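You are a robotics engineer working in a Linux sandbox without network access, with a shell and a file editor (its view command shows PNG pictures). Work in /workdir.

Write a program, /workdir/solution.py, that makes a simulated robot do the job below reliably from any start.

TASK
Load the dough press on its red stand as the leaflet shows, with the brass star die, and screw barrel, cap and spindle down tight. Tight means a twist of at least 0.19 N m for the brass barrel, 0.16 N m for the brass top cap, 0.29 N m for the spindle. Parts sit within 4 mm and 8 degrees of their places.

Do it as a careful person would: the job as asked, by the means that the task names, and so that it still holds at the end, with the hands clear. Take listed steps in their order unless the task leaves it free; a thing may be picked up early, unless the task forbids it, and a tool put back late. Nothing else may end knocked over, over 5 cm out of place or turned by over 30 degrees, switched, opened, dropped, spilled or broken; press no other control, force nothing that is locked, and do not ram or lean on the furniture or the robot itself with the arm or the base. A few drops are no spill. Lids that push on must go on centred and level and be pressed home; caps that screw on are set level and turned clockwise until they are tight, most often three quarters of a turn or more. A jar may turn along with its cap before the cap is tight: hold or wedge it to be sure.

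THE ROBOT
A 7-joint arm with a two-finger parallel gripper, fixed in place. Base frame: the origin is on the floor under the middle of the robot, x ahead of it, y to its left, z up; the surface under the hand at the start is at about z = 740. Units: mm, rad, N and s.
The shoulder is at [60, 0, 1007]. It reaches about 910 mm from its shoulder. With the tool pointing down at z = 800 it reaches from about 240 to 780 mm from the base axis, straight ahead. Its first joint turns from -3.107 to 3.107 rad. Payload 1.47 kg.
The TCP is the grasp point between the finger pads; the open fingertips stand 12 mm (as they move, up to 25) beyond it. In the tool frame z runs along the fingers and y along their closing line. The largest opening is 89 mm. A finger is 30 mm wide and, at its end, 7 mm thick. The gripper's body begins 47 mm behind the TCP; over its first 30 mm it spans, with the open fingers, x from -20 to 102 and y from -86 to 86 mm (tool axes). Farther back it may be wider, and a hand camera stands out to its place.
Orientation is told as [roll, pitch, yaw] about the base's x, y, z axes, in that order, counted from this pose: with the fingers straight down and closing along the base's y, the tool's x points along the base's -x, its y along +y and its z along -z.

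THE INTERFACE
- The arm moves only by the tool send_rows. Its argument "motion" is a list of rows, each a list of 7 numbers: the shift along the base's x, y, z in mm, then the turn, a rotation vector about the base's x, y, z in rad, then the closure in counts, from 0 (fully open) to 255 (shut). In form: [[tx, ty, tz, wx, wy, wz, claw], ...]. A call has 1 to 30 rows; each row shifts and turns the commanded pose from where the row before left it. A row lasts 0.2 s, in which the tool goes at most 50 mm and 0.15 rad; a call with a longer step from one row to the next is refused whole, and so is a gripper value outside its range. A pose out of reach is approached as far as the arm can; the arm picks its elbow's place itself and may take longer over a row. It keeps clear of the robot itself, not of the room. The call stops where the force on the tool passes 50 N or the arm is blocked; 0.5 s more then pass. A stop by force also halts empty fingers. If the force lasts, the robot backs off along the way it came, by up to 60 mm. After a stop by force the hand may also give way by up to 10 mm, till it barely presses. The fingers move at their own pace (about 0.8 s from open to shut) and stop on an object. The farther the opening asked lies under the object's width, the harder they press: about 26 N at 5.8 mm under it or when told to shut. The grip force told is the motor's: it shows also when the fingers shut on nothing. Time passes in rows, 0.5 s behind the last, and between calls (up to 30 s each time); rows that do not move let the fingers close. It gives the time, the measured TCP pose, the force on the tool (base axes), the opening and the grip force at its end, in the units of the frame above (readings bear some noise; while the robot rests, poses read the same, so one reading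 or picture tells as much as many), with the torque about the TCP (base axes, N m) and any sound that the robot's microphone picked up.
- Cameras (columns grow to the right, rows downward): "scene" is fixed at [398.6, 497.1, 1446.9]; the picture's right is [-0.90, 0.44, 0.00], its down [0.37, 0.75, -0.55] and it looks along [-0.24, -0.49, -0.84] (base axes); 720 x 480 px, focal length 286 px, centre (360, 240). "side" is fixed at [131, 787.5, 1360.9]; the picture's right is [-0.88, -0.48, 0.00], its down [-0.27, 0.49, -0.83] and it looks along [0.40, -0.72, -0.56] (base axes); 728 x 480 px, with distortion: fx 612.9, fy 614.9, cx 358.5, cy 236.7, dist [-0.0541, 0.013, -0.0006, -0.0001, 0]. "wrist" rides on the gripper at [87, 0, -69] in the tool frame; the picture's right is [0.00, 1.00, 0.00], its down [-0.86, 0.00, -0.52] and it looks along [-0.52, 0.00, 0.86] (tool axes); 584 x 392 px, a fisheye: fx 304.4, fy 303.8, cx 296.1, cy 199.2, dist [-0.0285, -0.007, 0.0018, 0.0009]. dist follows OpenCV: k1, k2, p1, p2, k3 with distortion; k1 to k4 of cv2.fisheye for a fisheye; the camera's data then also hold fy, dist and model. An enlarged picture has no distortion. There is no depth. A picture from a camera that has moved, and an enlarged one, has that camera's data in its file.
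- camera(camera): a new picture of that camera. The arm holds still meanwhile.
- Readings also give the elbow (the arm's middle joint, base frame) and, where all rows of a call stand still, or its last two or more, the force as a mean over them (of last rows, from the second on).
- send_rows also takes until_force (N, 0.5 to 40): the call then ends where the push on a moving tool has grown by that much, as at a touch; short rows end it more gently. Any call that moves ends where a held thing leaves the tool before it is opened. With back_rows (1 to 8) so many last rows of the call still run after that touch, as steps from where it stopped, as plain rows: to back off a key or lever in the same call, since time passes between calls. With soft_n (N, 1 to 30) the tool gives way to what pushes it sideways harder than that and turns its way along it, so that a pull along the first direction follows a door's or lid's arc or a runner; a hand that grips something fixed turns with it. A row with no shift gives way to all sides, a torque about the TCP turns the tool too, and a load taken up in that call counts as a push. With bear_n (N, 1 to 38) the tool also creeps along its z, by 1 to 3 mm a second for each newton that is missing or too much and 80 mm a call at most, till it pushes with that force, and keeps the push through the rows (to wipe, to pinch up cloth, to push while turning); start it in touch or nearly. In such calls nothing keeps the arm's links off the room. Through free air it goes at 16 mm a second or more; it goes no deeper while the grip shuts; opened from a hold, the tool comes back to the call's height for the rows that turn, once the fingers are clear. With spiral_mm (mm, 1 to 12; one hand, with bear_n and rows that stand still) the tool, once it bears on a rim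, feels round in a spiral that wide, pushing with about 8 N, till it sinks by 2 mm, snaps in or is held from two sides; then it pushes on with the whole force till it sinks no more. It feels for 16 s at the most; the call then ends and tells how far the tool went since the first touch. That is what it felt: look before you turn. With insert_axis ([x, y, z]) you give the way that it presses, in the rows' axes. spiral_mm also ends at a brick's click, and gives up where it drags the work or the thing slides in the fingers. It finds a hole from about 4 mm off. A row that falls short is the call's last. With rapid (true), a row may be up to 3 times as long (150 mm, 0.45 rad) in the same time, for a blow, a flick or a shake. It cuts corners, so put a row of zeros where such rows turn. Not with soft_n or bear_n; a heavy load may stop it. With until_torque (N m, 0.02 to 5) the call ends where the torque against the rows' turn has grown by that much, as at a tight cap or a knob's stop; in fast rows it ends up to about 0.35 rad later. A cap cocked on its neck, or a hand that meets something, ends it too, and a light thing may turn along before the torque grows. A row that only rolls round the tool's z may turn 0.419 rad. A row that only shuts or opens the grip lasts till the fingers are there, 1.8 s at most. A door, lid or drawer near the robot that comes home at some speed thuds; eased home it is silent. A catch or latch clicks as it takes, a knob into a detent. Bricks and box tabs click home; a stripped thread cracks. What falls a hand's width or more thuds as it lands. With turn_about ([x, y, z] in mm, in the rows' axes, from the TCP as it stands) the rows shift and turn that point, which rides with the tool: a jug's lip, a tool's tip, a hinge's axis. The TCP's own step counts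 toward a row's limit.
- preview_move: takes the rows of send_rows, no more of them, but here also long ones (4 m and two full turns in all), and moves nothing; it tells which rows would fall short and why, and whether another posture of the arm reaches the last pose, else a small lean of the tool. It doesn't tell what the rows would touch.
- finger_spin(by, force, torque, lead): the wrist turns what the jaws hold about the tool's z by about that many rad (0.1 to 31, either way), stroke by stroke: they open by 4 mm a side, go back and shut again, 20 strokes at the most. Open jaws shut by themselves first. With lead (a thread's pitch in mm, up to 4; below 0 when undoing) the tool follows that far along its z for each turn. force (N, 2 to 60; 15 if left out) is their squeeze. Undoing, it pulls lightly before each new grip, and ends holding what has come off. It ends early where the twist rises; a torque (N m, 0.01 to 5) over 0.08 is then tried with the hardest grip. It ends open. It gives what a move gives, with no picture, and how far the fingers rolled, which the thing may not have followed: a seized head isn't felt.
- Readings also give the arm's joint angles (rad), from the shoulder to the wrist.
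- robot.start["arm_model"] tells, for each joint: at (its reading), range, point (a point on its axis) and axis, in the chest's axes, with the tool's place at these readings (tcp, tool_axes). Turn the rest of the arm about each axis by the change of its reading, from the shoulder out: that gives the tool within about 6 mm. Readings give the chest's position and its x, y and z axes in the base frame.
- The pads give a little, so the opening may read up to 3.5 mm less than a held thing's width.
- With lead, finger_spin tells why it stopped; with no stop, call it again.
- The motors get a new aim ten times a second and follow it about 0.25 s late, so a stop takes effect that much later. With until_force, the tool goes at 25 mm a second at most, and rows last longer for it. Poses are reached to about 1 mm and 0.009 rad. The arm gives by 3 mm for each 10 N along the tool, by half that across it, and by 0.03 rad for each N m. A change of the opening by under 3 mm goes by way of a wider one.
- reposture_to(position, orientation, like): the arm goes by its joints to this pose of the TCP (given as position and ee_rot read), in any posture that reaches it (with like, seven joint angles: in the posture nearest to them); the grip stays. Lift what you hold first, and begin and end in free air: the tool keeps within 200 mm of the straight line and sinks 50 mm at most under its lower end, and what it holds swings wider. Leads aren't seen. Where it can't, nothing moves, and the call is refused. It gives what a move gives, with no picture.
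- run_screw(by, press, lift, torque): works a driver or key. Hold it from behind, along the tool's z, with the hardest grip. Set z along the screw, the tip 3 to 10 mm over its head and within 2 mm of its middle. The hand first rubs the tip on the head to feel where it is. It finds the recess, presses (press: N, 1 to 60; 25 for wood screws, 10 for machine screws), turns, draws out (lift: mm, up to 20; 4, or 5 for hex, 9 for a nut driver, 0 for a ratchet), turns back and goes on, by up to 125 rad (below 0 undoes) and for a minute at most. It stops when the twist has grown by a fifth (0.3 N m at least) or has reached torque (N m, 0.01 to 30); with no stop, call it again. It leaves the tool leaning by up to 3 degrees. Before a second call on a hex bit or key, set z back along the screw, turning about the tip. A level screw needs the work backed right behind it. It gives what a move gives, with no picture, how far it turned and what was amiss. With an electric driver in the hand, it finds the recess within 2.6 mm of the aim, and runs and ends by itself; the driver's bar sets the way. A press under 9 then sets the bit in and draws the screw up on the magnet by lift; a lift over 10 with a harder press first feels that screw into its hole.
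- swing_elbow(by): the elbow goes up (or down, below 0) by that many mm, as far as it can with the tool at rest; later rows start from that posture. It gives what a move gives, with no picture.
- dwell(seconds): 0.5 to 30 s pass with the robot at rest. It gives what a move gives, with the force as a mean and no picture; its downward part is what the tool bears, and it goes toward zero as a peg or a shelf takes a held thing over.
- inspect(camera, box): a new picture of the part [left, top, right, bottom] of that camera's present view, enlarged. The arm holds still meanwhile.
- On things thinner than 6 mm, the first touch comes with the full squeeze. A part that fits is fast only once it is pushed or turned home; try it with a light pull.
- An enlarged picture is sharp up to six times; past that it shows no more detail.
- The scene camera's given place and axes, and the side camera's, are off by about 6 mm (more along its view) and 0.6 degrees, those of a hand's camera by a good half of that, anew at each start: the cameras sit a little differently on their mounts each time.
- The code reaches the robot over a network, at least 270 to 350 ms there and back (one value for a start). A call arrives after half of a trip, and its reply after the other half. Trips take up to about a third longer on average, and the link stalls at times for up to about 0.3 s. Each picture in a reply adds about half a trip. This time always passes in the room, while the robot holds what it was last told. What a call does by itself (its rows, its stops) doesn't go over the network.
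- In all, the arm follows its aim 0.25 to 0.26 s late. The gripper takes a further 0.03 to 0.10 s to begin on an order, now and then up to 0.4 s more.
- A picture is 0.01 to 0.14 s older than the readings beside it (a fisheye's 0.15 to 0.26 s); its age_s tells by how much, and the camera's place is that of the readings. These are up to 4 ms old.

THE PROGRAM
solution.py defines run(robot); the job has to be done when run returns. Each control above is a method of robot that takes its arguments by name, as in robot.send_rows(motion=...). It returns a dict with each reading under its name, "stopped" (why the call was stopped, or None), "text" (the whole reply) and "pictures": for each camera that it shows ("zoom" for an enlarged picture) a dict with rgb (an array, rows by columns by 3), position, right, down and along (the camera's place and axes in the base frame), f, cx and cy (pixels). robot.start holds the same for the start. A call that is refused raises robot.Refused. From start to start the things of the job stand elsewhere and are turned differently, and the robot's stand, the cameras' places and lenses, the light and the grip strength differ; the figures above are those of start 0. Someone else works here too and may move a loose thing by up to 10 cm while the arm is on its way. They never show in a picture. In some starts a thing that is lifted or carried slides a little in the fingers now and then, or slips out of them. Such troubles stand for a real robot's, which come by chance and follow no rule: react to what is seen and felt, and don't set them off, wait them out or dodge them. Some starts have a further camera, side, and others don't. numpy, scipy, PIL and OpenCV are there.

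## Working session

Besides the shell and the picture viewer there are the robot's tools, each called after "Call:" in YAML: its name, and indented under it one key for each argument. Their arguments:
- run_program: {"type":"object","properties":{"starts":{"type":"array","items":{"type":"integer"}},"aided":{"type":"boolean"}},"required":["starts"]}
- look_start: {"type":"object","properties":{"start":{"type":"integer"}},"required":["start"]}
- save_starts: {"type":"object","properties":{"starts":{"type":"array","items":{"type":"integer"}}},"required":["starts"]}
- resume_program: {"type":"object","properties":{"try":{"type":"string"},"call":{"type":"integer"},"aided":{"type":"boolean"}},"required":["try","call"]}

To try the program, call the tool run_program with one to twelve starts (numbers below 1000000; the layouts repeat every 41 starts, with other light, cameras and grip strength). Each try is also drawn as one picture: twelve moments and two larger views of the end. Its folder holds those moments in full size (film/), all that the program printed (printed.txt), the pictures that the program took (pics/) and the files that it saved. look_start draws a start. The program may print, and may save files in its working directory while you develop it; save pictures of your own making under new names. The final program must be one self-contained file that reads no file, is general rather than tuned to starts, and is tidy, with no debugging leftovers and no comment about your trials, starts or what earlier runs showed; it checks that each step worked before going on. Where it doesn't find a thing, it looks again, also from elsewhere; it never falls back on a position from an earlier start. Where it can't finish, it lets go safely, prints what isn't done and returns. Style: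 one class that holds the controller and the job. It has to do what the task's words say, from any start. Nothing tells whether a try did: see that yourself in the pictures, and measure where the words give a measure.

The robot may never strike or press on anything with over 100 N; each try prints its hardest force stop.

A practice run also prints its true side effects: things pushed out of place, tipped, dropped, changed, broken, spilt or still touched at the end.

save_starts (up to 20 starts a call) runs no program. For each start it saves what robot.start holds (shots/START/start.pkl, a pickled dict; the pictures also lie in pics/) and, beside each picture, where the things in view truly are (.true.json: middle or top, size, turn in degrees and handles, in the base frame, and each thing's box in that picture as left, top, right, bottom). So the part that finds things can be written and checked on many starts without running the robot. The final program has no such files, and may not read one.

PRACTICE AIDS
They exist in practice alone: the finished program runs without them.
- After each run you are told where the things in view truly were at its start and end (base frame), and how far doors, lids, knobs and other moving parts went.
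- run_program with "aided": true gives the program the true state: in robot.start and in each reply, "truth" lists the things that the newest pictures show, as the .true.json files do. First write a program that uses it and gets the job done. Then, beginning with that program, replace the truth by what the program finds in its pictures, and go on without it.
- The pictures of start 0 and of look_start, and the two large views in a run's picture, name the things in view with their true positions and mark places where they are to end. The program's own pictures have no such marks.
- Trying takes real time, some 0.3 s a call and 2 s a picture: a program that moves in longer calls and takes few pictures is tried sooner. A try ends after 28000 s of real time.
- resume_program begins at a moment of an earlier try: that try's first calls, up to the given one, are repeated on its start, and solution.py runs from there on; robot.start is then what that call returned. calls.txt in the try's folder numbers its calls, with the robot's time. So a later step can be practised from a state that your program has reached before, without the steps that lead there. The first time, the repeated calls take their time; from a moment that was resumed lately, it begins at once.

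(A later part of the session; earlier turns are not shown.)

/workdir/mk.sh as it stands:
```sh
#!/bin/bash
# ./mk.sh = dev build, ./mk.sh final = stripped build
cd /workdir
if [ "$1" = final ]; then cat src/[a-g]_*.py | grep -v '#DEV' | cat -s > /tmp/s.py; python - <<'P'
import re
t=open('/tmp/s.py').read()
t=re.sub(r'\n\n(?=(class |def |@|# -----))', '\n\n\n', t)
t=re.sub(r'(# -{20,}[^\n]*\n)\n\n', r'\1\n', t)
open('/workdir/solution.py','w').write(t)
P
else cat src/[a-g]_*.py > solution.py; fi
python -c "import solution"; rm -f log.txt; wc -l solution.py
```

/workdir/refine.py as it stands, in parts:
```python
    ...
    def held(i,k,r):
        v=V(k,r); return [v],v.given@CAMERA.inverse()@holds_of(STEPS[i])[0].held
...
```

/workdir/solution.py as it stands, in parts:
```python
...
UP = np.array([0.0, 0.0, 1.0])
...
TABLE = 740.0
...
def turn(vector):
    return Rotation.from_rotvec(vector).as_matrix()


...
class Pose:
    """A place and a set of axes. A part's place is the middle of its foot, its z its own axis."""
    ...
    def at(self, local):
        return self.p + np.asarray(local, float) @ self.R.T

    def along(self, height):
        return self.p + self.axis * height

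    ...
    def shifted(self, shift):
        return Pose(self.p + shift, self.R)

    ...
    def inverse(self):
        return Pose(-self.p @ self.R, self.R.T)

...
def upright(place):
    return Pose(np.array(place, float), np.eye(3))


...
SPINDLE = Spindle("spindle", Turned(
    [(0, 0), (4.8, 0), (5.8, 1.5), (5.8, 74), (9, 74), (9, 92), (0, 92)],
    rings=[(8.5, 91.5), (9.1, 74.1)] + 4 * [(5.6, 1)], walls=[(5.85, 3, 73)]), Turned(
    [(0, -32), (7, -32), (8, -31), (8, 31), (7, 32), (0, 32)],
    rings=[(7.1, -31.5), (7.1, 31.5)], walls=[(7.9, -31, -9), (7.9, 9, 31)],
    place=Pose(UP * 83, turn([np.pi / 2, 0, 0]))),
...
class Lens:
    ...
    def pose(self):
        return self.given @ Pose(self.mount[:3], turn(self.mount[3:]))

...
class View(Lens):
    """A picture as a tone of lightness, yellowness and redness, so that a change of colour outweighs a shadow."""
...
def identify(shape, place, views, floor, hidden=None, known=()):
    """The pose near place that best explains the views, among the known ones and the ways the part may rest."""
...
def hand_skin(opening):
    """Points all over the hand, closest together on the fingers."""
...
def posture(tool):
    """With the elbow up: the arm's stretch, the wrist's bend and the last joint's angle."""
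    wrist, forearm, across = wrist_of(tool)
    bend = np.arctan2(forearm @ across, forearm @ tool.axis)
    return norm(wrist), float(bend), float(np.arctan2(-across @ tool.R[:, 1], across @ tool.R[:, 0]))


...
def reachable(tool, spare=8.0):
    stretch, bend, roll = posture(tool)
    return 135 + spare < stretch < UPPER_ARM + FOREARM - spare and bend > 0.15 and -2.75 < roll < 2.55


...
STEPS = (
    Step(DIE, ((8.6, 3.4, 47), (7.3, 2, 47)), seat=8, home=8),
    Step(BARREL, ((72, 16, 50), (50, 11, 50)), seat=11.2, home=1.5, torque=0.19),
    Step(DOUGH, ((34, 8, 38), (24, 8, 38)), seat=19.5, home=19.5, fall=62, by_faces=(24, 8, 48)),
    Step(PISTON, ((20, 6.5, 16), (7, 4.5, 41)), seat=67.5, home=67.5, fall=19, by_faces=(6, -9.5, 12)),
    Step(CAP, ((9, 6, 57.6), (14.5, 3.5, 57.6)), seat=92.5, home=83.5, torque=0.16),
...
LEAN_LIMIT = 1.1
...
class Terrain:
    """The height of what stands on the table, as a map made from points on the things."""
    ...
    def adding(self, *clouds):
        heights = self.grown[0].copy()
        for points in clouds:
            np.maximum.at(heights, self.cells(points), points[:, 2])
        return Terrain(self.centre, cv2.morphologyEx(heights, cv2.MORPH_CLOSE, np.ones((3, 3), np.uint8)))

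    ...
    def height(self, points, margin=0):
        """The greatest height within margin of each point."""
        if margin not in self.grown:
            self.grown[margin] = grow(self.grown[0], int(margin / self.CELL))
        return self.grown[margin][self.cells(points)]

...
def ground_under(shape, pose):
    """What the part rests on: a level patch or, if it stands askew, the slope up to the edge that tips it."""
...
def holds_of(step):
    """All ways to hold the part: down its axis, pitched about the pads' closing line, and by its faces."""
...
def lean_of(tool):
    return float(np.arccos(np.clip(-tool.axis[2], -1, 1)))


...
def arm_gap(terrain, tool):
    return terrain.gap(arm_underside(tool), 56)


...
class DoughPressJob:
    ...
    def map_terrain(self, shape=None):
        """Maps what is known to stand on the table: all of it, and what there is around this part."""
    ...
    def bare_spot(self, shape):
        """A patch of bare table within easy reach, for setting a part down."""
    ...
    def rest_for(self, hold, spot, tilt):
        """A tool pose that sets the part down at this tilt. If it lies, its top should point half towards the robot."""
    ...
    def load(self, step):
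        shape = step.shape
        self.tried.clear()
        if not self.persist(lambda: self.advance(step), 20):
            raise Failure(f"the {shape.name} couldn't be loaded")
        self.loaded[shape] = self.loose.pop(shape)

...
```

Call:
run_program:
  starts: [411,416,421,426,431,436]

```text
start 411: the program ran to its end; ended at 1329 s after 525 calls; force stops 0; side effects: none; picture: runs/042_start411/film.png
truly, at the start (base frame, mm): brass star die middle [430.0, 121.0, 746.0], turned -96.0 degrees; dough roll middle [416.0, -276.0, 764.0], turned 174.0 degrees; white piston middle [660.0, 43.0, 753.0], turned 157.0 degrees; brass barrel middle [364.0, -34.0, 787.0], turned 75.0 degrees; brass top cap middle [549.0, -380.0, 760.0], turned 103.0 degrees; spindle middle [638.0, -134.0, 796.0], turned -79.0 degrees; steel ribbon die middle [495.0, 227.0, 755.0], turned -90.0 degrees; die board middle [545.0, 185.0, 745.0], turned -90.0 degrees; orange laddu middle [490.0, 340.0, 763.0], turned -176.0 degrees; cup of fried rings middle [563.0, 340.0, 760.0], turned -35.0 degrees; spindle board middle [594.0, -142.0, 765.0], turned -79.0 degrees
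truly, at the end (base frame, mm): brass star die middle [521.0, 20.0, 816.0], turned -125.0 degrees; dough roll middle [521.0, 20.0, 846.0], turned -132.0 degrees; white piston middle [521.0, 19.0, 883.0], turned 134.0 degrees; brass barrel middle [520.0, 20.0, 851.0], turned -1.0 degrees; brass top cap middle [520.0, 20.0, 899.0], turned 144.0 degrees; spindle middle [520.0, 20.0, 942.0], turned 6.0 degrees; spindle board middle [593.0, -142.0, 765.0], turned -79.0 degrees; die board middle [545.0, 185.0, 745.0], turned -90.0 degrees; steel ribbon die middle [495.0, 227.0, 755.0], turned -90.0 degrees; press leaflet middle [842.0, -80.0, 873.0], turned -95.0 degrees
Trying again: the brass star die isn't where it was.
Trying again: the brass barrel slipped out.
Trying again: the brass barrel slipped out.
Trying again: the spindle slipped out.
The press is loaded and screwed tight.

start 416: the program ran to its end; ended at 885 s after 325 calls; force stops 0; side effects: none; picture: runs/042_start416/film.png
truly, at the start (base frame, mm): brass star die middle [476.0, 423.0, 756.0], turned 83.0 degrees; dough roll middle [397.0, -68.0, 764.0], turned 15.0 degrees; white piston middle [682.0, 48.0, 753.0], turned 101.0 degrees; brass barrel middle [437.0, 236.0, 787.0], turned 131.0 degrees; brass top cap middle [492.0, -51.0, 763.0], turned 70.0 degrees; spindle middle [590.0, 45.0, 796.0], turned -90.0 degrees; steel saucer middle [515.0, -125.0, 746.0], turned 90.0 degrees; spindle board middle [545.0, 45.0, 765.0], turned -90.0 degrees
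truly, at the end (base frame, mm): brass star die middle [520.0, 220.0, 816.0], turned 56.0 degrees; dough roll middle [519.0, 223.0, 846.0], turned 53.0 degrees; white piston middle [520.0, 221.0, 883.0], turned 113.0 degrees; brass barrel middle [520.0, 220.0, 851.0], turned 121.0 degrees; brass top cap middle [520.0, 220.0, 899.0], turned 94.0 degrees; spindle middle [520.0, 220.0, 942.0], turned -7.0 degrees; spindle board middle [545.0, 45.0, 765.0], turned -90.0 degrees; die board middle [459.0, 393.0, 745.0], turned -101.0 degrees; press leaflet middle [849.0, 182.0, 873.0], turned -87.0 degrees; steel ribbon die middle [420.0, 444.0, 755.0], turned -104.0 degrees
The press is loaded and screwed tight.

start 421: the program ran to its end; ended at 1040 s after 429 calls; force stops 0; side effects: none; picture: runs/042_start421/film.png
truly, at the start (base frame, mm): brass star die middle [424.0, 318.0, 746.0], turned -171.0 degrees; dough roll middle [468.0, -57.0, 764.0], turned -46.0 degrees; white piston middle [652.0, 268.0, 753.0], turned 15.0 degrees; brass barrel middle [552.0, 506.0, 797.0], turned -176.0 degrees; brass top cap middle [717.0, 191.0, 752.0], turned -94.0 degrees; spindle middle [599.0, 102.0, 796.0], turned -96.0 degrees; spindle board middle [554.0, 107.0, 765.0], turned -96.0 degrees; steel saucer middle [565.0, -75.0, 746.0], turned 90.0 degrees
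truly, at the end (base frame, mm): brass star die middle [570.0, 271.0, 816.0], turned 166.0 degrees; dough roll middle [569.0, 269.0, 846.0], turned -1.0 degrees; white piston middle [570.0, 270.0, 883.0], turned 10.0 degrees; brass barrel middle [570.0, 270.0, 851.0], turned 115.0 degrees; brass top cap middle [570.0, 270.0, 899.0], turned -93.0 degrees; spindle middle [570.0, 270.0, 942.0], turned 26.0 degrees; spindle board middle [554.0, 107.0, 765.0], turned -96.0 degrees; die board middle [537.0, 454.0, 745.0], turned -86.0 degrees; steel ribbon die middle [484.0, 492.0, 755.0], turned -86.0 degrees; press leaflet middle [891.0, 86.0, 873.0], turned -96.0 degrees
The press is loaded and screwed tight.

start 426: the program ran to its end; ended at 985 s after 395 calls; force stops 0; side effects: none; picture: runs/042_start426/film.png
truly, at the start (base frame, mm): brass star die middle [428.0, 309.0, 746.0], turned -101.0 degrees; dough roll middle [460.0, -113.0, 764.0], turned 18.0 degrees; white piston middle [568.0, 62.0, 763.0], turned 159.0 degrees; brass barrel middle [433.0, 458.0, 787.0], turned -114.0 degrees; brass top cap middle [449.0, 84.0, 752.0], turned 162.0 degrees; spindle middle [640.0, 145.0, 796.0], turned -90.0 degrees
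truly, at the end (base frame, mm): brass star die middle [570.0, 321.0, 816.0], turned -98.0 degrees; dough roll middle [572.0, 321.0, 846.0], turned 56.0 degrees; white piston middle [571.0, 320.0, 883.0], turned -172.0 degrees; brass barrel middle [570.0, 320.0, 851.0], turned -168.0 degrees; brass top cap middle [570.0, 320.0, 899.0], turned 176.0 degrees; spindle middle [570.0, 320.0, 942.0], turned 24.0 degrees; spindle board middle [595.0, 145.0, 765.0], turned -90.0 degrees; die board middle [595.0, 485.0, 745.0], turned -90.0 degrees; steel ribbon die middle [545.0, 527.0, 755.0], turned -90.0 degrees; press leaflet middle [925.0, 247.0, 873.0], turned -93.0 degrees
The press is loaded and screwed tight.

start 431: the program ran to its end; ended at 1178 s after 335 calls; force stops 0; side effects: none; picture: runs/042_start431/film.png
truly, at the start (base frame, mm): brass star die middle [660.0, 342.0, 746.0], turned -142.0 degrees; dough roll middle [704.0, 7.0, 764.0], turned -59.0 degrees; white piston middle [338.0, 139.0, 753.0], turned 78.0 degrees; brass barrel middle [406.0, 374.0, 787.0], turned 176.0 degrees; brass top cap middle [414.0, 270.0, 752.0], turned -140.0 degrees; spindle middle [590.0, 145.0, 796.0], turned -90.0 degrees; spindle board middle [545.0, 145.0, 765.0], turned -90.0 degrees; die board middle [545.0, 485.0, 745.0], turned -90.0 degrees; steel ribbon die middle [495.0, 527.0, 755.0], turned -90.0 degrees; steel saucer middle [515.0, -25.0, 746.0], turned 90.0 degrees
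truly, at the end (base frame, mm): brass star die middle [520.0, 320.0, 816.0], turned -148.0 degrees; dough roll middle [520.0, 320.0, 846.0], turned -8.0 degrees; white piston middle [520.0, 320.0, 883.0], turned 75.0 degrees; brass barrel middle [520.0, 320.0, 851.0], turned 156.0 degrees; brass top cap middle [520.0, 320.0, 898.0], turned -137.0 degrees; spindle middle [575.0, 252.0, 750.0], turned 91.0 degrees; spindle board middle [545.0, 145.0, 765.0], turned -90.0 degrees; die board middle [545.0, 485.0, 745.0], turned -90.0 degrees; press leaflet middle [862.0, 255.0, 873.0], turned -85.0 degrees; steel ribbon die middle [495.0, 527.0, 755.0], turned -90.0 degrees; steel saucer middle [515.0, -25.0, 746.0], turned 90.0 degrees; cup of fried rings middle [563.0, 640.0, 760.0], turned -35.0 degrees; cup of fried coils middle [636.0, 640.0, 760.0], turned 106.0 degrees; orange laddu middle [490.0, 640.0, 763.0], turned -176.0 degrees
Trying again: the spindle slipped out.
Trying again: the fingers can't get at the spindle.
Trying again: the fingers can't get at the spindle.
Trying again: the fingers can't get at the spindle.
Trying again: the fingers can't get at the spindle.
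Trying again: the fingers can't get at the spindle.
Trying again: the fingers can't get at the spindle.
Trying again: the fingers can't get at the spindle.
Trying again: the fingers can't get at the spindle.
Trying again: the fingers can't get at the spindle.
Trying again: the fingers can't get at the spindle.
Trying again: the fingers can't get at the spindle.
Trying again: the fingers can't get at the spindle.
Trying again: the fingers can't get at the spindle.
Trying again: the fingers can't get at the spindle.
Trying again: the fingers can't get at the spindle.
Trying again: the fingers can't get at the spindle.
Trying again: the fingers can't get at the spindle.
Trying again: the fingers can't get at the spindle.
Trying again: the fingers can't get at the spindle.
Stopped, as the spindle couldn't be loaded. Not done: spindle.

start 436: the program ran to its end; ended at 1182 s after 469 calls; force stops 0; side effects: none; picture: runs/042_start436/film.png
truly, at the start (base frame, mm): brass star die middle [329.0, 435.0, 756.0], turned 0.0 degrees; dough roll middle [807.0, 357.0, 764.0], turned 17.0 degrees; white piston middle [664.0, 41.0, 753.0], turned -114.0 degrees; brass barrel middle [603.0, 512.0, 787.0], turned -72.0 degrees; brass top cap middle [443.0, 350.0, 752.0], turned 15.0 degrees; spindle middle [668.0, 378.0, 796.0], turned -45.0 degrees; spindle board middle [636.0, 346.0, 765.0], turned -45.0 degrees; die board middle [342.0, 532.0, 745.0], turned -52.0 degrees; steel ribbon die middle [276.0, 535.0, 755.0], turned -52.0 degrees
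truly, at the end (base frame, mm): brass star die middle [495.0, 453.0, 816.0], turned -17.0 degrees; dough roll middle [494.0, 454.0, 846.0], turned 36.0 degrees; white piston middle [495.0, 453.0, 883.0], turned -83.0 degrees; brass barrel middle [495.0, 453.0, 851.0], turned -103.0 degrees; brass top cap middle [495.0, 453.0, 899.0], turned 2.0 degrees; spindle middle [495.0, 453.0, 942.0], turned 23.0 degrees; spindle board middle [636.0, 347.0, 765.0], turned -45.0 degrees; die board middle [342.0, 532.0, 745.0], turned -52.0 degrees; steel ribbon die middle [276.0, 535.0, 755.0], turned -52.0 degrees; press leaflet middle [762.0, 661.0, 873.0], turned -39.0 degrees
Trying again: the white piston isn't where it was.
The press is loaded and screwed tight.
```

View /workdir/runs/042_start431/film.png

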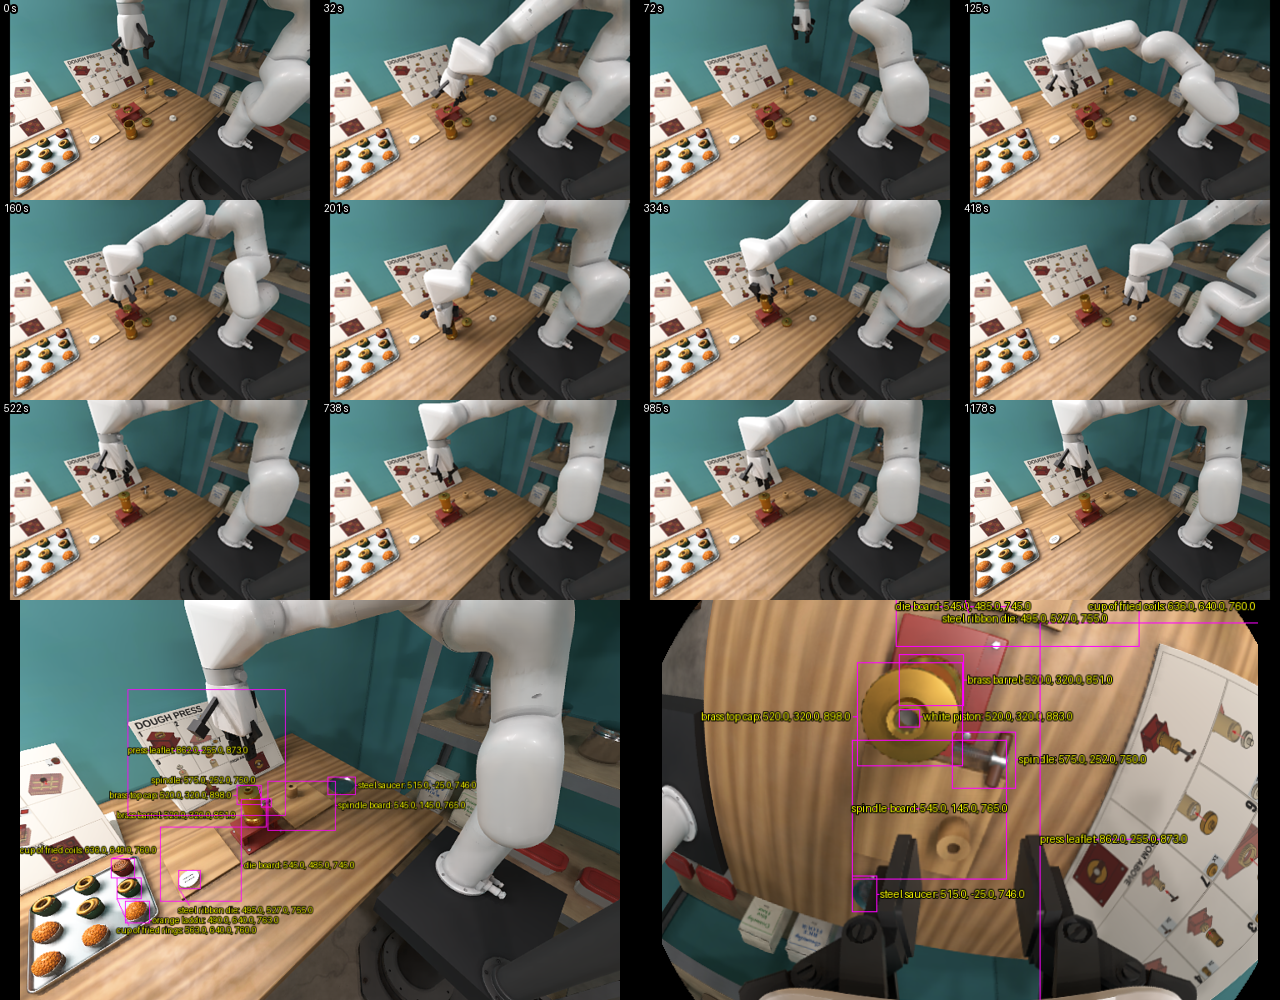

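```bash
cd /workdir; ls runs/042_start431 runs/042_start431/pics | head -40; ls runs/042_start431/pics | wc -l; sed -n 225,290p runs/042_start431/calls.txt | cut -c1-220
```

```text
runs/042_start431:
calls.txt
film
film.png
pics
printed.txt
solution.py

runs/042_start431/pics:
000_scene.json
000_scene.png
000_side.json
000_side.png
000_wrist.json
000_wrist.png
005_zoom.json
005_zoom.png
008_zoom.json
008_zoom.png
010_zoom.json
010_zoom.png
013_zoom.json
013_zoom.png
015_zoom.json
015_zoom.png
018_zoom.json
018_zoom.png
020_zoom.json
020_zoom.png
023_zoom.json
023_zoom.png
025_zoom.json
025_zoom.png
028_zoom.json
028_zoom.png
030_zoom.json
030_zoom.png
033_zoom.json
033_zoom.png
035_zoom.json
202
225 647.8 s send_rows
226 650.8 s send_rows
227 652.7 s send_rows
228 655.9 s send_rows
229 659.8 s send_rows
230 661.2 s send_rows
231 662.8 s send_rows
232 665.0 s send_rows
233 665.2 s inspect
234 671.3 s send_rows
235 671.5 s inspect
236 695.3 s send_rows
237 695.6 s inspect
238 702.0 s send_rows
239 702.3 s inspect
240 712.1 s send_rows
241 712.4 s inspect
242 718.4 s send_rows
243 718.7 s inspect
244 737.9 s send_rows
245 740.4 s send_rows
246 740.7 s inspect
247 746.7 s send_rows
248 747.0 s inspect
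249 763.5 s send_rows
250 765.5 s send_rows
251 765.8 s inspect
252 771.8 s send_rows
253 772.1 s inspect
254 788.0 s send_rows
255 789.9 s send_rows
256 790.2 s inspect
257 796.2 s send_rows
258 796.5 s inspect
259 813.2 s send_rows
260 815.1 s send_rows
261 815.4 s inspect
262 821.4 s send_rows
263 821.7 s inspect
264 837.3 s send_rows
265 839.2 s send_rows
266 839.5 s inspect
267 845.5 s send_rows
268 845.8 s inspect
269 861.1 s send_rows
270 863.1 s send_rows
271 863.5 s inspect
272 869.5 s send_rows
273 869.8 s inspect
274 885.9 s send_rows
275 887.9 s send_rows
276 888.2 s inspect
277 894.1 s send_rows
278 894.5 s inspect
279 909.8 s send_rows
280 911.7 s send_rows
281 912.0 s inspect
282 918.0 s send_rows
283 918.3 s inspect
284 934.2 s send_rows
285 936.1 s send_rows
286 936.5 s inspect
287 942.5 s send_rows
288 942.7 s inspect
289 958.9 s send_rows
290 960.9 s send_rows
```

```bash
cd /workdir; python - <<'P'
import cv2,numpy as np
d='runs/042_start431/pics/'
ims=[cv2.resize(cv2.imread(d+f'{n:03}_zoom.png'),(480,480)) for n in (233,235,237,239,241,243)]
cv2.imwrite('v/m431.png',np.vstack([np.hstack(ims[:3]),np.hstack(ims[3:])]))
P
cat runs/042_start431/pics/241_zoom.json; sed -n 205,226p runs/042_start431/calls.txt; ls *.py; cat t12.py | head -60
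```

```text
205 610.9 s send_rows
206 611.8 s send_rows
207 612.8 s send_rows
208 613.8 s send_rows
209 614.9 s send_rows
210 616.0 s send_rows
211 617.6 s send_rows
212 619.8 s send_rows
213 620.1 s inspect
214 626.1 s send_rows
215 626.4 s inspect
216 629.6 s send_rows
217 629.9 s inspect
218 635.9 s send_rows
219 636.2 s inspect
220 639.5 s send_rows
221 643.0 s send_rows
222 643.3 s inspect
223 645.0 s send_rows
224 646.4 s send_rows
225 647.8 s send_rows
226 650.8 s send_rows
base.py
col.py
dev.py
lst.py
meas.py
mech.py
mech_head.py
mont.py
refine.py
solution.py
t.py
t10.py
t11.py
t12.py
t2.py
t3.py
t4.py
t5.py
t6.py
t7.py
t8.py
t9.py
x_back.py
x_bar.py
x_e1.py
x_end.py
x_push.py
x_ramp.py
x_ramp2.py
x_spin.py
zm.py
import pickle,sys,numpy as np
np.set_printoptions(suppress=True,precision=1)
A,B=({**pickle.load(open(f'v/held_{n}_0.pkl','rb')),**pickle.load(open(f'v/held_{n}_1.pkl','rb'))} for n in sys.argv[1:3])
for D in (A,B): print(len(D),'mean err',np.mean([np.linalg.norm(v[2]) for v in D.values()]).round(2),'time',np.mean([v[4] for v in D.values()]).round(1),max(v[4] for v in D.values()))
for f in sorted(A):
    a,b=A[f],B[f]
    if max(np.linalg.norm(a[2]),np.linalg.norm(b[2]))>2.6 or min(a[1],b[1])<.55: print(f[5:],a[0][-6:],f'{a[1]:.2f}',a[2],f'{a[3]:.0f} | {b[1]:.2f}',b[2],f'{b[3]:.0f} | was',a[5])[ WARN:0@0.015] global loadsave.cpp:275 findDecoder imread_('runs/042_start431/pics/233_zoom.png'): can't open/read file: check file path/integrity
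Traceback (most recent call last):
  File "<stdin>", line 3, in <module>
cv2.error: OpenCV(4.12.0) /io/opencv/modules/imgproc/src/resize.cpp:4208: error: (-215:Assertion failed) !ssize.empty() in function 'resize'

cat: runs/042_start431/pics/241_zoom.json: No such file or directory
```

View /workdir/v/m431.png

```text
The path /workdir/v/m431.png does not exist. Please provide a valid path.
```

```bash
cd /workdir; ls runs/042_start431/pics | grep png | tail -52 | tr '\n' ' '
```

```text
205_zoom.png 208_zoom.png 217_zoom.png 225_zoom.png 228_zoom.png 248_zoom.png 250_zoom.png 252_zoom.png 254_zoom.png 258_zoom.png 269_zoom.png 271_zoom.png 274_zoom.png 276_zoom.png 278_zoom.png 280_zoom.png 284_zoom.png 286_zoom.png 289_zoom.png 291_zoom.png 295_zoom.png 297_zoom.png 300_zoom.png 302_zoom.png 306_zoom.png 308_zoom.png 311_zoom.png 313_zoom.png 317_zoom.png 319_zoom.png 322_zoom.png 324_zoom.png 328_zoom.png 330_zoom.png 333_zoom.png 335_zoom.png 339_zoom.png 341_zoom.png 344_zoom.png 346_zoom.png 349_zoom.png 352_zoom.png 355_zoom.png 357_zoom.png 360_zoom.png 362_zoom.png 366_zoom.png 368_zoom.png 371_zoom.png 373_zoom.png 376_zoom.png 378_zoom.png 
```

```bash
cd /workdir; python - <<'P'
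import cv2,numpy as np
d='runs/042_start431/pics/'
ims=[cv2.resize(cv2.imread(d+f'{n:03}_zoom.png'),(480,480)) for n in (269,271,274,276,278,280)]
cv2.imwrite('v/m431.png',np.vstack([np.hstack(ims[:3]),np.hstack(ims[3:])]))
P
cat runs/042_start431/pics/278_zoom.json
```

```text
{"position": [687.5, 198.4, 1012.3], "right": [-0.4306, -0.9025, -0.001], "down": [-0.7763, 0.3697, 0.5106], "along": [-0.4605, 0.2205, -0.8598], "f": 1028.4, "cx": 288.3, "cy": 406.2, "age_s": 0.172}
```

View /workdir/v/m431.png

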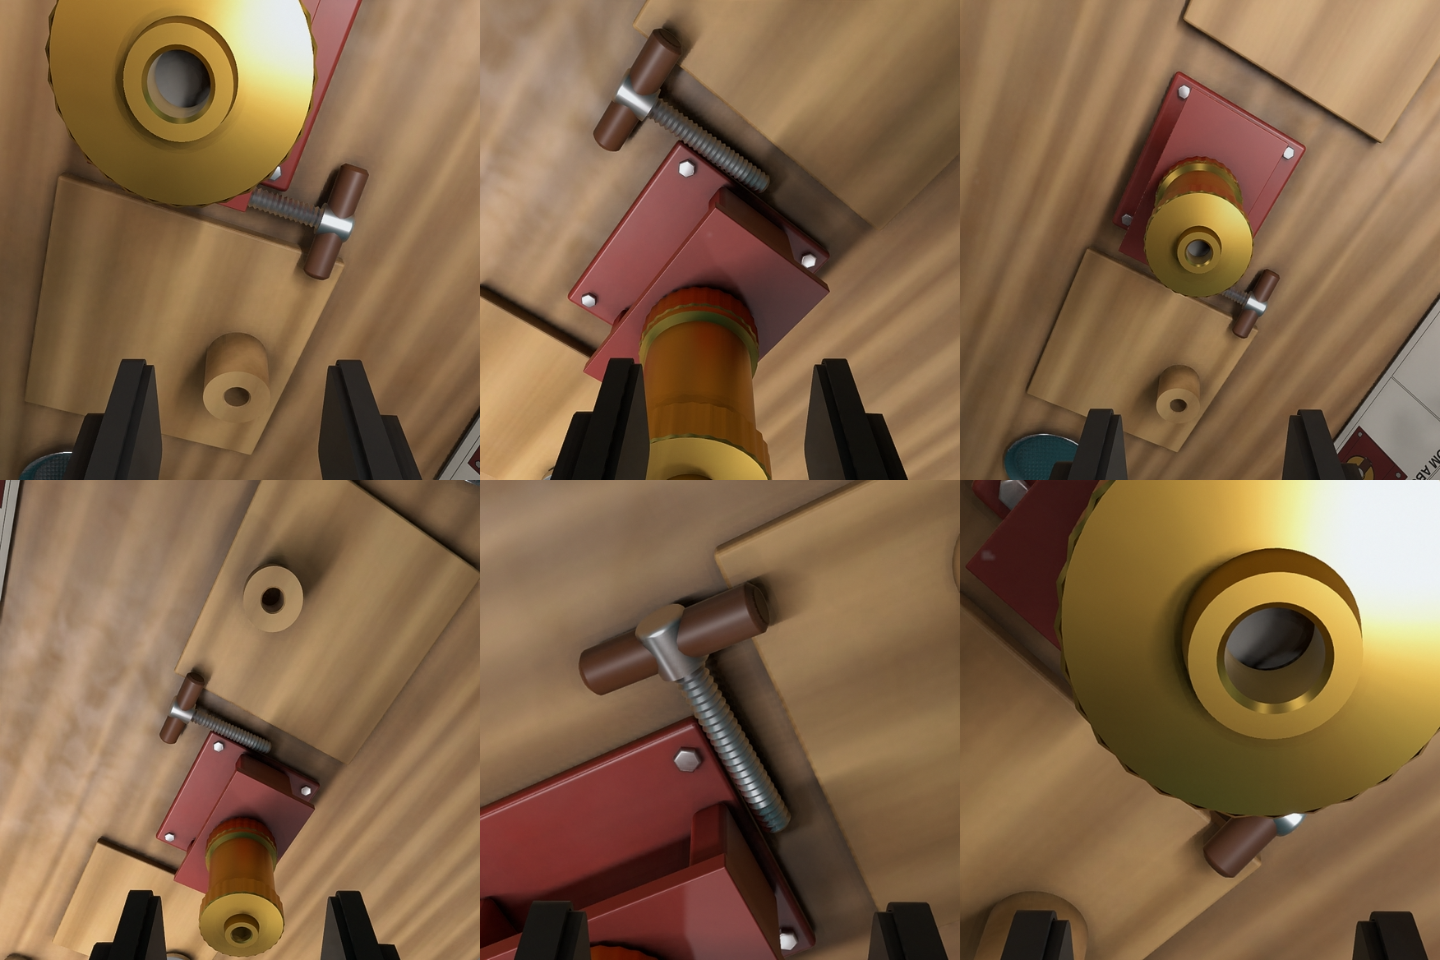

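```bash
cd /workdir; ./mk.sh >/dev/null; cat > t13.py <<'P'
import json,cv2,numpy as np,solution as S
from solution import *
np.set_printoptions(suppress=True,precision=2)
d='runs/042_start431/pics/'
def V(n,blur=1.2):
    p=json.load(open(d+f'{n:03}_zoom.json')); p['rgb']=cv2.imread(d+f'{n:03}_zoom.png')[...,::-1].copy(); return View(p,None,blur)
views=[V(278),V(271),V(269)]
fit=identify(SPINDLE,np.array([612,252,750.]),views,TABLE)
print(fit.pose.p,fit.pose.R,fit.support,np.degrees(fit.pose.tilt))
import pickle; pickle.dump((fit.pose.p,fit.pose.R),open('v/sp431.pkl','wb'))
for n in (278,280,284,286,289,291,295,297): print(n,V(n).given.p)
P
python t13.py
```

```text
[528.27 249.43 740.74] [[ 0.09 -0.01  1.  ]
 [-0.18  0.98  0.02]
 [-0.98 -0.18  0.08]] 0.7882944345474243 85.25132975918612
278 [ 687.5  198.4 1012.3]
280 [ 486.8  342.6 1010.7]
284 [ 540.2  373.8 1012.6]
286 [ 648.6  150.5 1012. ]
289 [ 648.8  150.6 1011.5]
291 [ 540.3  373.8 1011.4]
295 [ 539.8  374.2 1011.1]
297 [ 649.7  150.7 1011.4]
```

```bash
cd /workdir; cat > t14.py <<'P'
import json,cv2,numpy as np,pickle,solution as S
from solution import *
np.set_printoptions(suppress=True,precision=2)
class R:
    start={'wrist_force':[0,0,0],'position':[500,200,1000],'pictures':{'scene':{'position':[0,0,0]}},'opening':80,'joint angles':[0]*7,'ee_rot':[0,0,0]}
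def job(stand=(520,320),yaw=0,post=(590,145),upto=5):
    j=DoughPressJob(R)
    j.stand=Pose(np.r_[stand,802.5],turn(UP*yaw)); j.post=upright([*post,750])
    j.loaded={s.shape:upright(j.stand.along(s.home)) for s in STEPS[:upto]}
    n=2*Terrain.HALF+1
    j.rough=np.zeros((n,n)); j.bare=np.ones((n,n),bool)
    return j
if __name__=='__main__':
    j=job()
    pose=Pose(*pickle.load(open('v/sp431.pkl','rb')))
    j.loose[SPINDLE]=pose; j.map_terrain(SPINDLE)
    step=STEPS[5]; shape=SPINDLE
    around=j.around.adding(ground_under(shape,pose)); spot=j.bare_spot(shape); print(spot)
    for yaw in (0,np.pi):
      part=pose@Pose(np.zeros(3),turn(UP*yaw))
      for hold in holds_of(step):
        tool=part@hold.held.inverse()
        if lean_of(tool)<LEAN_LIMIT and yaw==0 and abs(hold.held.inverse().p[0])<99:
            back=tool.shifted(-tool.axis*hold.standoff)
            op=hold.width+7
            sw=np.vstack([tool.at(hand_skin(op)),tool.at(hand_skin(hold.width)),back.at(hand_skin(op))])
            gaps=sw[:,2]-around.height(sw,2); k=gaps.argmin()
            print(hold.height,hold.width,f'{hold.cost:.2f} pitch {np.degrees(hold.pitch):.0f} lean {lean_of(tool):.2f}',tool.axis,reachable(tool),np.array(posture(tool)),f'{arm_gap(around,tool):.0f} {gaps[k]:.1f}',sw[k].round(),j.rest_for(hold,spot,1.53) is not None)
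P
python t14.py | awk 'NR<140' | cut -c1-170
```

```text
[336. 392.   0.]
83 64 0.00 pitch 30 lean 0.97 [-0.82 -0.11 -0.56] False [769.14   2.23  -2.67] -117 -175.8 [824. 325. 830.] False
83 64 0.19 pitch 30 lean 0.97 [-0.82 -0.11 -0.56] False [773.57   2.23  -2.67] -124 -184.6 [825. 323. 821.] False
83 64 0.19 pitch 30 lean 0.97 [-0.82 -0.11 -0.56] False [764.77   2.24  -2.66] -111 -165.7 [825. 327. 840.] False
83 64 0.51 pitch 30 lean 0.97 [-0.82 -0.11 -0.56] False [776.36   2.22  -2.68] -128 -189.0 [823. 322. 813.] False
83 64 0.51 pitch 30 lean 0.97 [-0.82 -0.11 -0.56] False [762.07   2.25  -2.66] -107 -159.3 [825. 328. 846.] True
83 64 0.00 pitch 45 lean 0.72 [-0.64 -0.14 -0.75] False [715.02   2.04  -2.69] -12 -87.9 [817. 340. 910.] False
83 64 0.19 pitch 45 lean 0.72 [-0.64 -0.14 -0.75] False [720.53   2.03  -2.7 ] -26 -100.6 [823. 339. 905.] False
83 64 0.19 pitch 45 lean 0.72 [-0.64 -0.14 -0.75] False [709.55   2.05  -2.69] 1 -74.8 [818. 342. 923.] False
83 64 0.51 pitch 45 lean 0.72 [-0.64 -0.14 -0.75] False [724.     2.03  -2.7 ] -38 -108.4 [823. 337. 897.] False
83 64 0.51 pitch 45 lean 0.72 [-0.64 -0.14 -0.75] False [706.16   2.05  -2.68] 9 -68.2 [817. 343. 930.] True
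83 64 0.00 pitch 60 lean 0.47 [-0.42 -0.17 -0.89] False [655.07   1.83  -2.69] 103 -27.1 [700. 280. 799.] False
83 64 0.19 pitch 60 lean 0.47 [-0.42 -0.17 -0.89] False [661.46   1.83  -2.69] 87 -43.3 [707. 279. 796.] False
83 64 0.19 pitch 60 lean 0.47 [-0.42 -0.17 -0.89] False [648.71   1.82  -2.68] 115 -15.2 [693. 280. 803.] False
83 64 0.51 pitch 60 lean 0.47 [-0.42 -0.17 -0.89] False [665.46   1.82  -2.7 ] 80 -49.7 [712. 279. 794.] False
83 64 0.51 pitch 60 lean 0.47 [-0.42 -0.17 -0.89] False [644.76   1.74  -2.68] 125 -9.6 [609. 288. 730.] True
83 64 0.00 pitch 75 lean 0.25 [-0.18 -0.18 -0.97] True [592.46   1.22  -2.63] 69 -34.1 [521. 289. 869.] False
83 64 0.19 pitch 75 lean 0.25 [-0.18 -0.18 -0.97] True [599.4    1.24  -2.64] 146 -19.5 [531. 292. 884.] False
83 64 0.19 pitch 75 lean 0.25 [-0.18 -0.18 -0.97] True [585.54   1.2   -2.63] 48 -34.6 [512. 289. 868.] True
83 64 0.51 pitch 75 lean 0.25 [-0.18 -0.18 -0.97] True [603.75   1.26  -2.64] 145 -14.6 [637. 287. 726.] False
83 64 0.51 pitch 75 lean 0.25 [-0.18 -0.18 -0.97] True [581.23   1.19  -2.62] 49 -35.1 [526. 289. 868.] True
83 64 0.00 pitch 90 lean 0.20 [ 0.09 -0.18 -0.98] True [532.07   0.82  -2.48] 35 -34.9 [526. 289. 868.] True
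83 64 0.19 pitch 90 lean 0.20 [ 0.09 -0.18 -0.98] True [539.04   0.83  -2.49] 36 -35.0 [525. 289. 868.] True
83 64 0.19 pitch 90 lean 0.20 [ 0.09 -0.18 -0.98] True [525.12   0.8   -2.47] 35 -26.5 [517. 291. 876.] True
83 64 0.51 pitch 90 lean 0.20 [ 0.09 -0.18 -0.98] True [543.41   0.84  -2.5 ] 36 -27.1 [510. 290. 876.] True
83 64 0.51 pitch 90 lean 0.20 [ 0.09 -0.18 -0.98] True [520.8    0.79  -2.46] 35 -63.3 [551. 321. 840.] True
83 64 0.00 pitch 105 lean 0.39 [ 0.34 -0.17 -0.93] True [483.11   0.51  -2.15] 116 -106.8 [549. 313. 796.] False
83 64 0.19 pitch 105 lean 0.39 [ 0.34 -0.17 -0.93] True [489.16   0.52  -2.17] 118 -84.7 [549. 317. 818.] False
83 64 0.19 pitch 105 lean 0.39 [ 0.34 -0.17 -0.93] True [477.11   0.5   -2.13] 114 -109.5 [541. 312. 794.] False
83 64 0.51 pitch 105 lean 0.39 [ 0.34 -0.17 -0.93] True [492.97   0.53  -2.18] 119 -73.3 [550. 319. 830.] True
83 64 0.51 pitch 105 lean 0.39 [ 0.34 -0.17 -0.93] True [473.39   0.49  -2.11] 113 -118.6 [549. 310. 784.] False
83 64 0.00 pitch 120 lean 0.63 [ 0.57 -0.14 -0.81] True [453.92   0.39  -1.66] 98 -124.5 [536. 309. 779.] False
83 64 0.19 pitch 120 lean 0.63 [ 0.57 -0.14 -0.81] True [458.18   0.4   -1.69] 101 -120.0 [542. 310. 783.] False
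83 64 0.19 pitch 120 lean 0.63 [ 0.57 -0.14 -0.81] True [449.78   0.39  -1.63] 95 -139.3 [547. 307. 764.] False
83 64 0.51 pitch 120 lean 0.63 [ 0.57 -0.14 -0.81] True [460.9    0.4   -1.71] 103 -117.2 [546. 311. 786.] True
83 64 0.51 pitch 120 lean 0.63 [ 0.57 -0.14 -0.81] True [447.24   0.39  -1.61] 147 -142.1 [543. 306. 761.] False
83 64 0.00 pitch 135 lean 0.88 [ 0.76 -0.11 -0.63] False [468.63  -0.72   2.53] 51 -145.3 [542. 306. 758.] False
83 64 0.19 pitch 135 lean 0.88 [ 0.76 -0.11 -0.63] False [472.89  -0.71   2.5 ] 58 -140.2 [525. 308. 771.] False
83 64 0.19 pitch 135 lean 0.88 [ 0.76 -0.11 -0.63] False [464.58  -0.73   2.56] 45 -156.2 [543. 304. 747.] False
83 64 0.51 pitch 135 lean 0.88 [ 0.76 -0.11 -0.63] False [475.65  -0.7    2.47] 62 -135.1 [536. 307. 768.] False
83 64 0.51 pitch 135 lean 0.88 [ 0.76 -0.11 -0.63] False [462.15  -0.74   2.58] 40 -160.0 [540. 303. 743.] False
83 64 0.60 pitch 30 lean 0.97 [-0.82 -0.11 -0.56] False [772.99   2.24  -2.67] -115 -175.8 [824. 325. 830.] False
83 64 0.79 pitch 30 lean 0.97 [-0.82 -0.11 -0.56] False [777.4    2.23  -2.67] -121 -182.3 [828. 324. 823.] False
83 64 0.79 pitch 30 lean 0.97 [-0.82 -0.11 -0.56] False [768.65   2.24  -2.66] -108 -163.3 [828. 327. 842.] True
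83 64 1.11 pitch 30 lean 0.97 [-0.82 -0.11 -0.56] False [780.18   2.23  -2.68] -125 -191.9 [823. 322. 814.] False
83 64 1.11 pitch 30 lean 0.97 [-0.82 -0.11 -0.56] False [765.96   2.25  -2.66] -104 -159.3 [825. 328. 846.] True
83 64 0.60 pitch 45 lean 0.72 [-0.64 -0.14 -0.75] False [718.2    2.04  -2.69] -17 -85.4 [763. 287. 835.] False
83 64 0.79 pitch 45 lean 0.72 [-0.64 -0.14 -0.75] False [723.69   2.04  -2.7 ] -31 -99.1 [769. 286. 830.] False
83 64 0.79 pitch 45 lean 0.72 [-0.64 -0.14 -0.75] False [712.76   2.05  -2.69] -4 -75.3 [821. 343. 927.] True
83 64 1.11 pitch 45 lean 0.72 [-0.64 -0.14 -0.75] False [727.14   2.03  -2.7 ] -38 -108.4 [823. 337. 897.] False
83 64 1.11 pitch 45 lean 0.72 [-0.64 -0.14 -0.75] False [709.38   2.05  -2.68] 8 -68.2 [817. 343. 930.] True
83 64 0.60 pitch 60 lean 0.47 [-0.42 -0.17 -0.89] False [657.39   1.84  -2.69] 103 -27.0 [702. 281. 804.] False
83 64 0.79 pitch 60 lean 0.47 [-0.42 -0.17 -0.89] False [663.75   1.83  -2.69] 87 -43.2 [709. 280. 800.] False
83 64 0.79 pitch 60 lean 0.47 [-0.42 -0.17 -0.89] False [651.06   1.84  -2.68] 115 -10.8 [695. 281. 807.] True
83 64 1.11 pitch 60 lean 0.47 [-0.42 -0.17 -0.89] False [667.75   1.83  -2.7 ] 80 -49.6 [714. 280. 798.] False
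83 64 1.11 pitch 60 lean 0.47 [-0.42 -0.17 -0.89] False [647.12   1.78  -2.68] 126 -5.1 [611. 289. 735.] True
83 64 0.60 pitch 75 lean 0.25 [-0.18 -0.18 -0.97] True [593.72   1.23  -2.63] 74 -29.3 [521. 290. 874.] True
83 64 0.79 pitch 75 lean 0.25 [-0.18 -0.18 -0.97] True [600.65   1.25  -2.64] 151 -19.5 [531. 292. 884.] True
83 64 0.79 pitch 75 lean 0.25 [-0.18 -0.18 -0.97] True [586.82   1.21  -2.63] 53 -34.6 [512. 289. 868.] True
83 64 1.11 pitch 75 lean 0.25 [-0.18 -0.18 -0.97] True [604.99   1.27  -2.65] 150 -9.8 [638. 288. 731.] True
83 64 1.11 pitch 75 lean 0.25 [-0.18 -0.18 -0.97] True [582.52   1.2   -2.62] 54 -30.2 [527. 290. 873.] True
83 64 0.60 pitch 90 lean 0.20 [ 0.09 -0.18 -0.98] True [532.08   0.83  -2.48] 40 -34.9 [526. 289. 868.] True
83 64 0.79 pitch 90 lean 0.20 [ 0.09 -0.18 -0.98] True [539.06   0.84  -2.49] 41 -35.0 [525. 289. 868.] True
83 64 0.79 pitch 90 lean 0.20 [ 0.09 -0.18 -0.98] True [525.14   0.81  -2.47] 40 -26.5 [517. 291. 876.] True
83 64 1.11 pitch 90 lean 0.20 [ 0.09 -0.18 -0.98] True [543.43   0.85  -2.5 ] 41 -27.1 [510. 290. 876.] True
83 64 1.11 pitch 90 lean 0.20 [ 0.09 -0.18 -0.98] True [520.81   0.8   -2.46] 39 -68.7 [551. 320. 834.] True
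83 64 0.60 pitch 105 lean 0.39 [ 0.34 -0.17 -0.93] True [481.7    0.52  -2.15] 120 -102.2 [547. 313. 801.] True
83 64 0.79 pitch 105 lean 0.39 [ 0.34 -0.17 -0.93] True [487.78   0.53  -2.17] 122 -80.1 [548. 318. 823.] True
83 64 0.79 pitch 105 lean 0.39 [ 0.34 -0.17 -0.93] True [475.67   0.5   -2.13] 118 -105.2 [549. 313. 798.] False
83 64 1.11 pitch 105 lean 0.39 [ 0.34 -0.17 -0.93] True [491.6    0.54  -2.19] 124 -68.7 [549. 320. 834.] True
83 64 1.11 pitch 105 lean 0.39 [ 0.34 -0.17 -0.93] True [471.94   0.5   -2.12] 117 -114.0 [547. 311. 789.] False
83 64 0.60 pitch 120 lean 0.63 [ 0.57 -0.14 -0.81] True [451.35   0.4   -1.66] 102 -124.5 [547. 309. 778.] False
83 64 0.79 pitch 120 lean 0.63 [ 0.57 -0.14 -0.81] True [455.64   0.4   -1.69] 105 -115.9 [539. 311. 787.] True
83 64 0.79 pitch 120 lean 0.63 [ 0.57 -0.14 -0.81] True [447.16   0.4   -1.63] 152 -135.2 [545. 307. 768.] False
83 64 1.11 pitch 120 lean 0.63 [ 0.57 -0.14 -0.81] True [458.38   0.4   -1.71] 107 -113.1 [544. 311. 790.] True
83 64 1.11 pitch 120 lean 0.63 [ 0.57 -0.14 -0.81] True [444.6    0.4   -1.61] 151 -138.0 [540. 307. 765.] False
83 64 0.60 pitch 135 lean 0.88 [ 0.76 -0.11 -0.63] False [465.44  -0.72   2.53] 54 -147.0 [544. 305. 756.] False
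83 64 0.79 pitch 135 lean 0.88 [ 0.76 -0.11 -0.63] False [469.73  -0.71   2.5 ] 61 -137.0 [521. 308. 774.] False
83 64 0.79 pitch 135 lean 0.88 [ 0.76 -0.11 -0.63] False [461.35  -0.73   2.56] 48 -153.0 [539. 304. 750.] False
83 64 1.11 pitch 135 lean 0.88 [ 0.76 -0.11 -0.63] False [472.52  -0.71   2.47] 65 -133.3 [524. 309. 778.] False
83 64 1.11 pitch 135 lean 0.88 [ 0.76 -0.11 -0.63] False [458.9   -0.74   2.58] 44 -156.8 [536. 303. 746.] False
50 11.6 1.39 pitch 30 lean 0.97 [-0.82 -0.11 -0.56] False [742.23   2.24  -2.65] -87 -144.2 [827. 331. 861.] True
50 11.6 1.71 pitch 30 lean 0.97 [-0.82 -0.11 -0.56] False [739.56   2.25  -2.65] -79 -140.2 [824. 332. 865.] True
50 11.6 1.39 pitch 45 lean 0.72 [-0.64 -0.14 -0.75] False [685.84   2.05  -2.67] 41 -48.4 [557. 269. 754.] True
50 11.6 1.71 pitch 45 lean 0.72 [-0.64 -0.14 -0.75] False [682.5    2.06  -2.67] 48 -47.8 [556. 269. 755.] True
50 11.6 1.20 pitch 60 lean 0.47 [-0.42 -0.17 -0.89] True [629.9    1.62  -2.68] 148 -33.1 [516. 289. 870.] False
50 11.6 1.39 pitch 60 lean 0.47 [-0.42 -0.17 -0.89] True [623.65   1.59  -2.67] 160 -55.8 [558. 267. 747.] True
50 11.6 1.71 pitch 60 lean 0.47 [-0.42 -0.17 -0.89] True [619.76   1.57  -2.67] 167 -55.4 [557. 267. 747.] True
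50 11.6 1.20 pitch 75 lean 0.25 [-0.18 -0.18 -0.97] True [565.68   1.15  -2.61] 55 -32.7 [526. 289. 870.] True
50 11.6 1.39 pitch 75 lean 0.25 [-0.18 -0.18 -0.97] True [558.87   1.14  -2.6 ] 48 -75.0 [548. 318. 828.] True
50 11.6 1.71 pitch 75 lean 0.25 [-0.18 -0.18 -0.97] True [554.63   1.13  -2.6 ] 49 -94.1 [548. 315. 809.] True
50 11.6 1.20 pitch 90 lean 0.20 [ 0.09 -0.18 -0.98] True [503.67   0.78  -2.44] 44 -103.0 [543. 313. 800.] True
50 11.6 1.39 pitch 90 lean 0.20 [ 0.09 -0.18 -0.98] True [510.54   0.79  -2.45] 44 -102.3 [551. 313. 801.] True
50 11.6 1.39 pitch 90 lean 0.20 [ 0.09 -0.18 -0.98] True [496.84   0.76  -2.43] 43 -119.1 [549. 324. 784.] True
50 11.6 1.71 pitch 90 lean 0.20 [ 0.09 -0.18 -0.98] True [492.58   0.76  -2.42] 43 -126.1 [545. 304. 777.] True
50 11.6 1.20 pitch 105 lean 0.39 [ 0.34 -0.17 -0.93] True [453.9    0.49  -2.08] 125 -125.4 [544. 323. 778.] True
50 11.6 1.39 pitch 105 lean 0.39 [ 0.34 -0.17 -0.93] True [459.84   0.5   -2.1 ] 127 -114.0 [548. 325. 789.] True
50 11.6 1.39 pitch 105 lean 0.39 [ 0.34 -0.17 -0.93] True [448.03   0.48  -2.06] 123 -134.1 [540. 303. 769.] False
50 11.6 1.71 pitch 105 lean 0.39 [ 0.34 -0.17 -0.93] True [444.39   0.48  -2.04] 122 -137.8 [532. 322. 773.] False
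50 11.6 1.20 pitch 120 lean 0.63 [ 0.57 -0.14 -0.81] True [425.06   0.41  -1.56] 171 -143.0 [534. 319. 768.] False
50 11.6 1.39 pitch 120 lean 0.63 [ 0.57 -0.14 -0.81] True [429.15   0.41  -1.59] 174 -135.7 [546. 303. 767.] True
50 11.6 1.39 pitch 120 lean 0.63 [ 0.57 -0.14 -0.81] True [421.07   0.41  -1.53] 167 -147.9 [527. 320. 763.] False
50 11.6 1.71 pitch 120 lean 0.63 [ 0.57 -0.14 -0.81] True [431.76   0.41  -1.61] 167 -129.4 [525. 310. 782.] True
50 11.6 1.71 pitch 120 lean 0.63 [ 0.57 -0.14 -0.81] True [418.64   0.41  -1.51] 165 -149.0 [523. 310. 762.] False
50 11.6 1.20 pitch 135 lean 0.88 [ 0.76 -0.11 -0.63] False [435.81  -0.77   2.62] 54 -155.8 [526. 319. 755.] False
50 11.6 1.39 pitch 135 lean 0.88 [ 0.76 -0.11 -0.63] False [439.73  -0.76   2.59] 60 -149.8 [531. 320. 761.] False
50 11.6 1.39 pitch 135 lean 0.88 [ 0.76 -0.11 -0.63] False [432.1   -0.78   2.65] 47 -161.4 [521. 316. 750.] False
50 11.6 1.71 pitch 135 lean 0.88 [ 0.76 -0.11 -0.63] False [442.28  -0.75   2.57] 64 -146.0 [534. 321. 765.] False
50 11.6 1.71 pitch 135 lean 0.88 [ 0.76 -0.11 -0.63] False [429.89  -0.78   2.67] 43 -165.6 [518. 317. 745.] False
```

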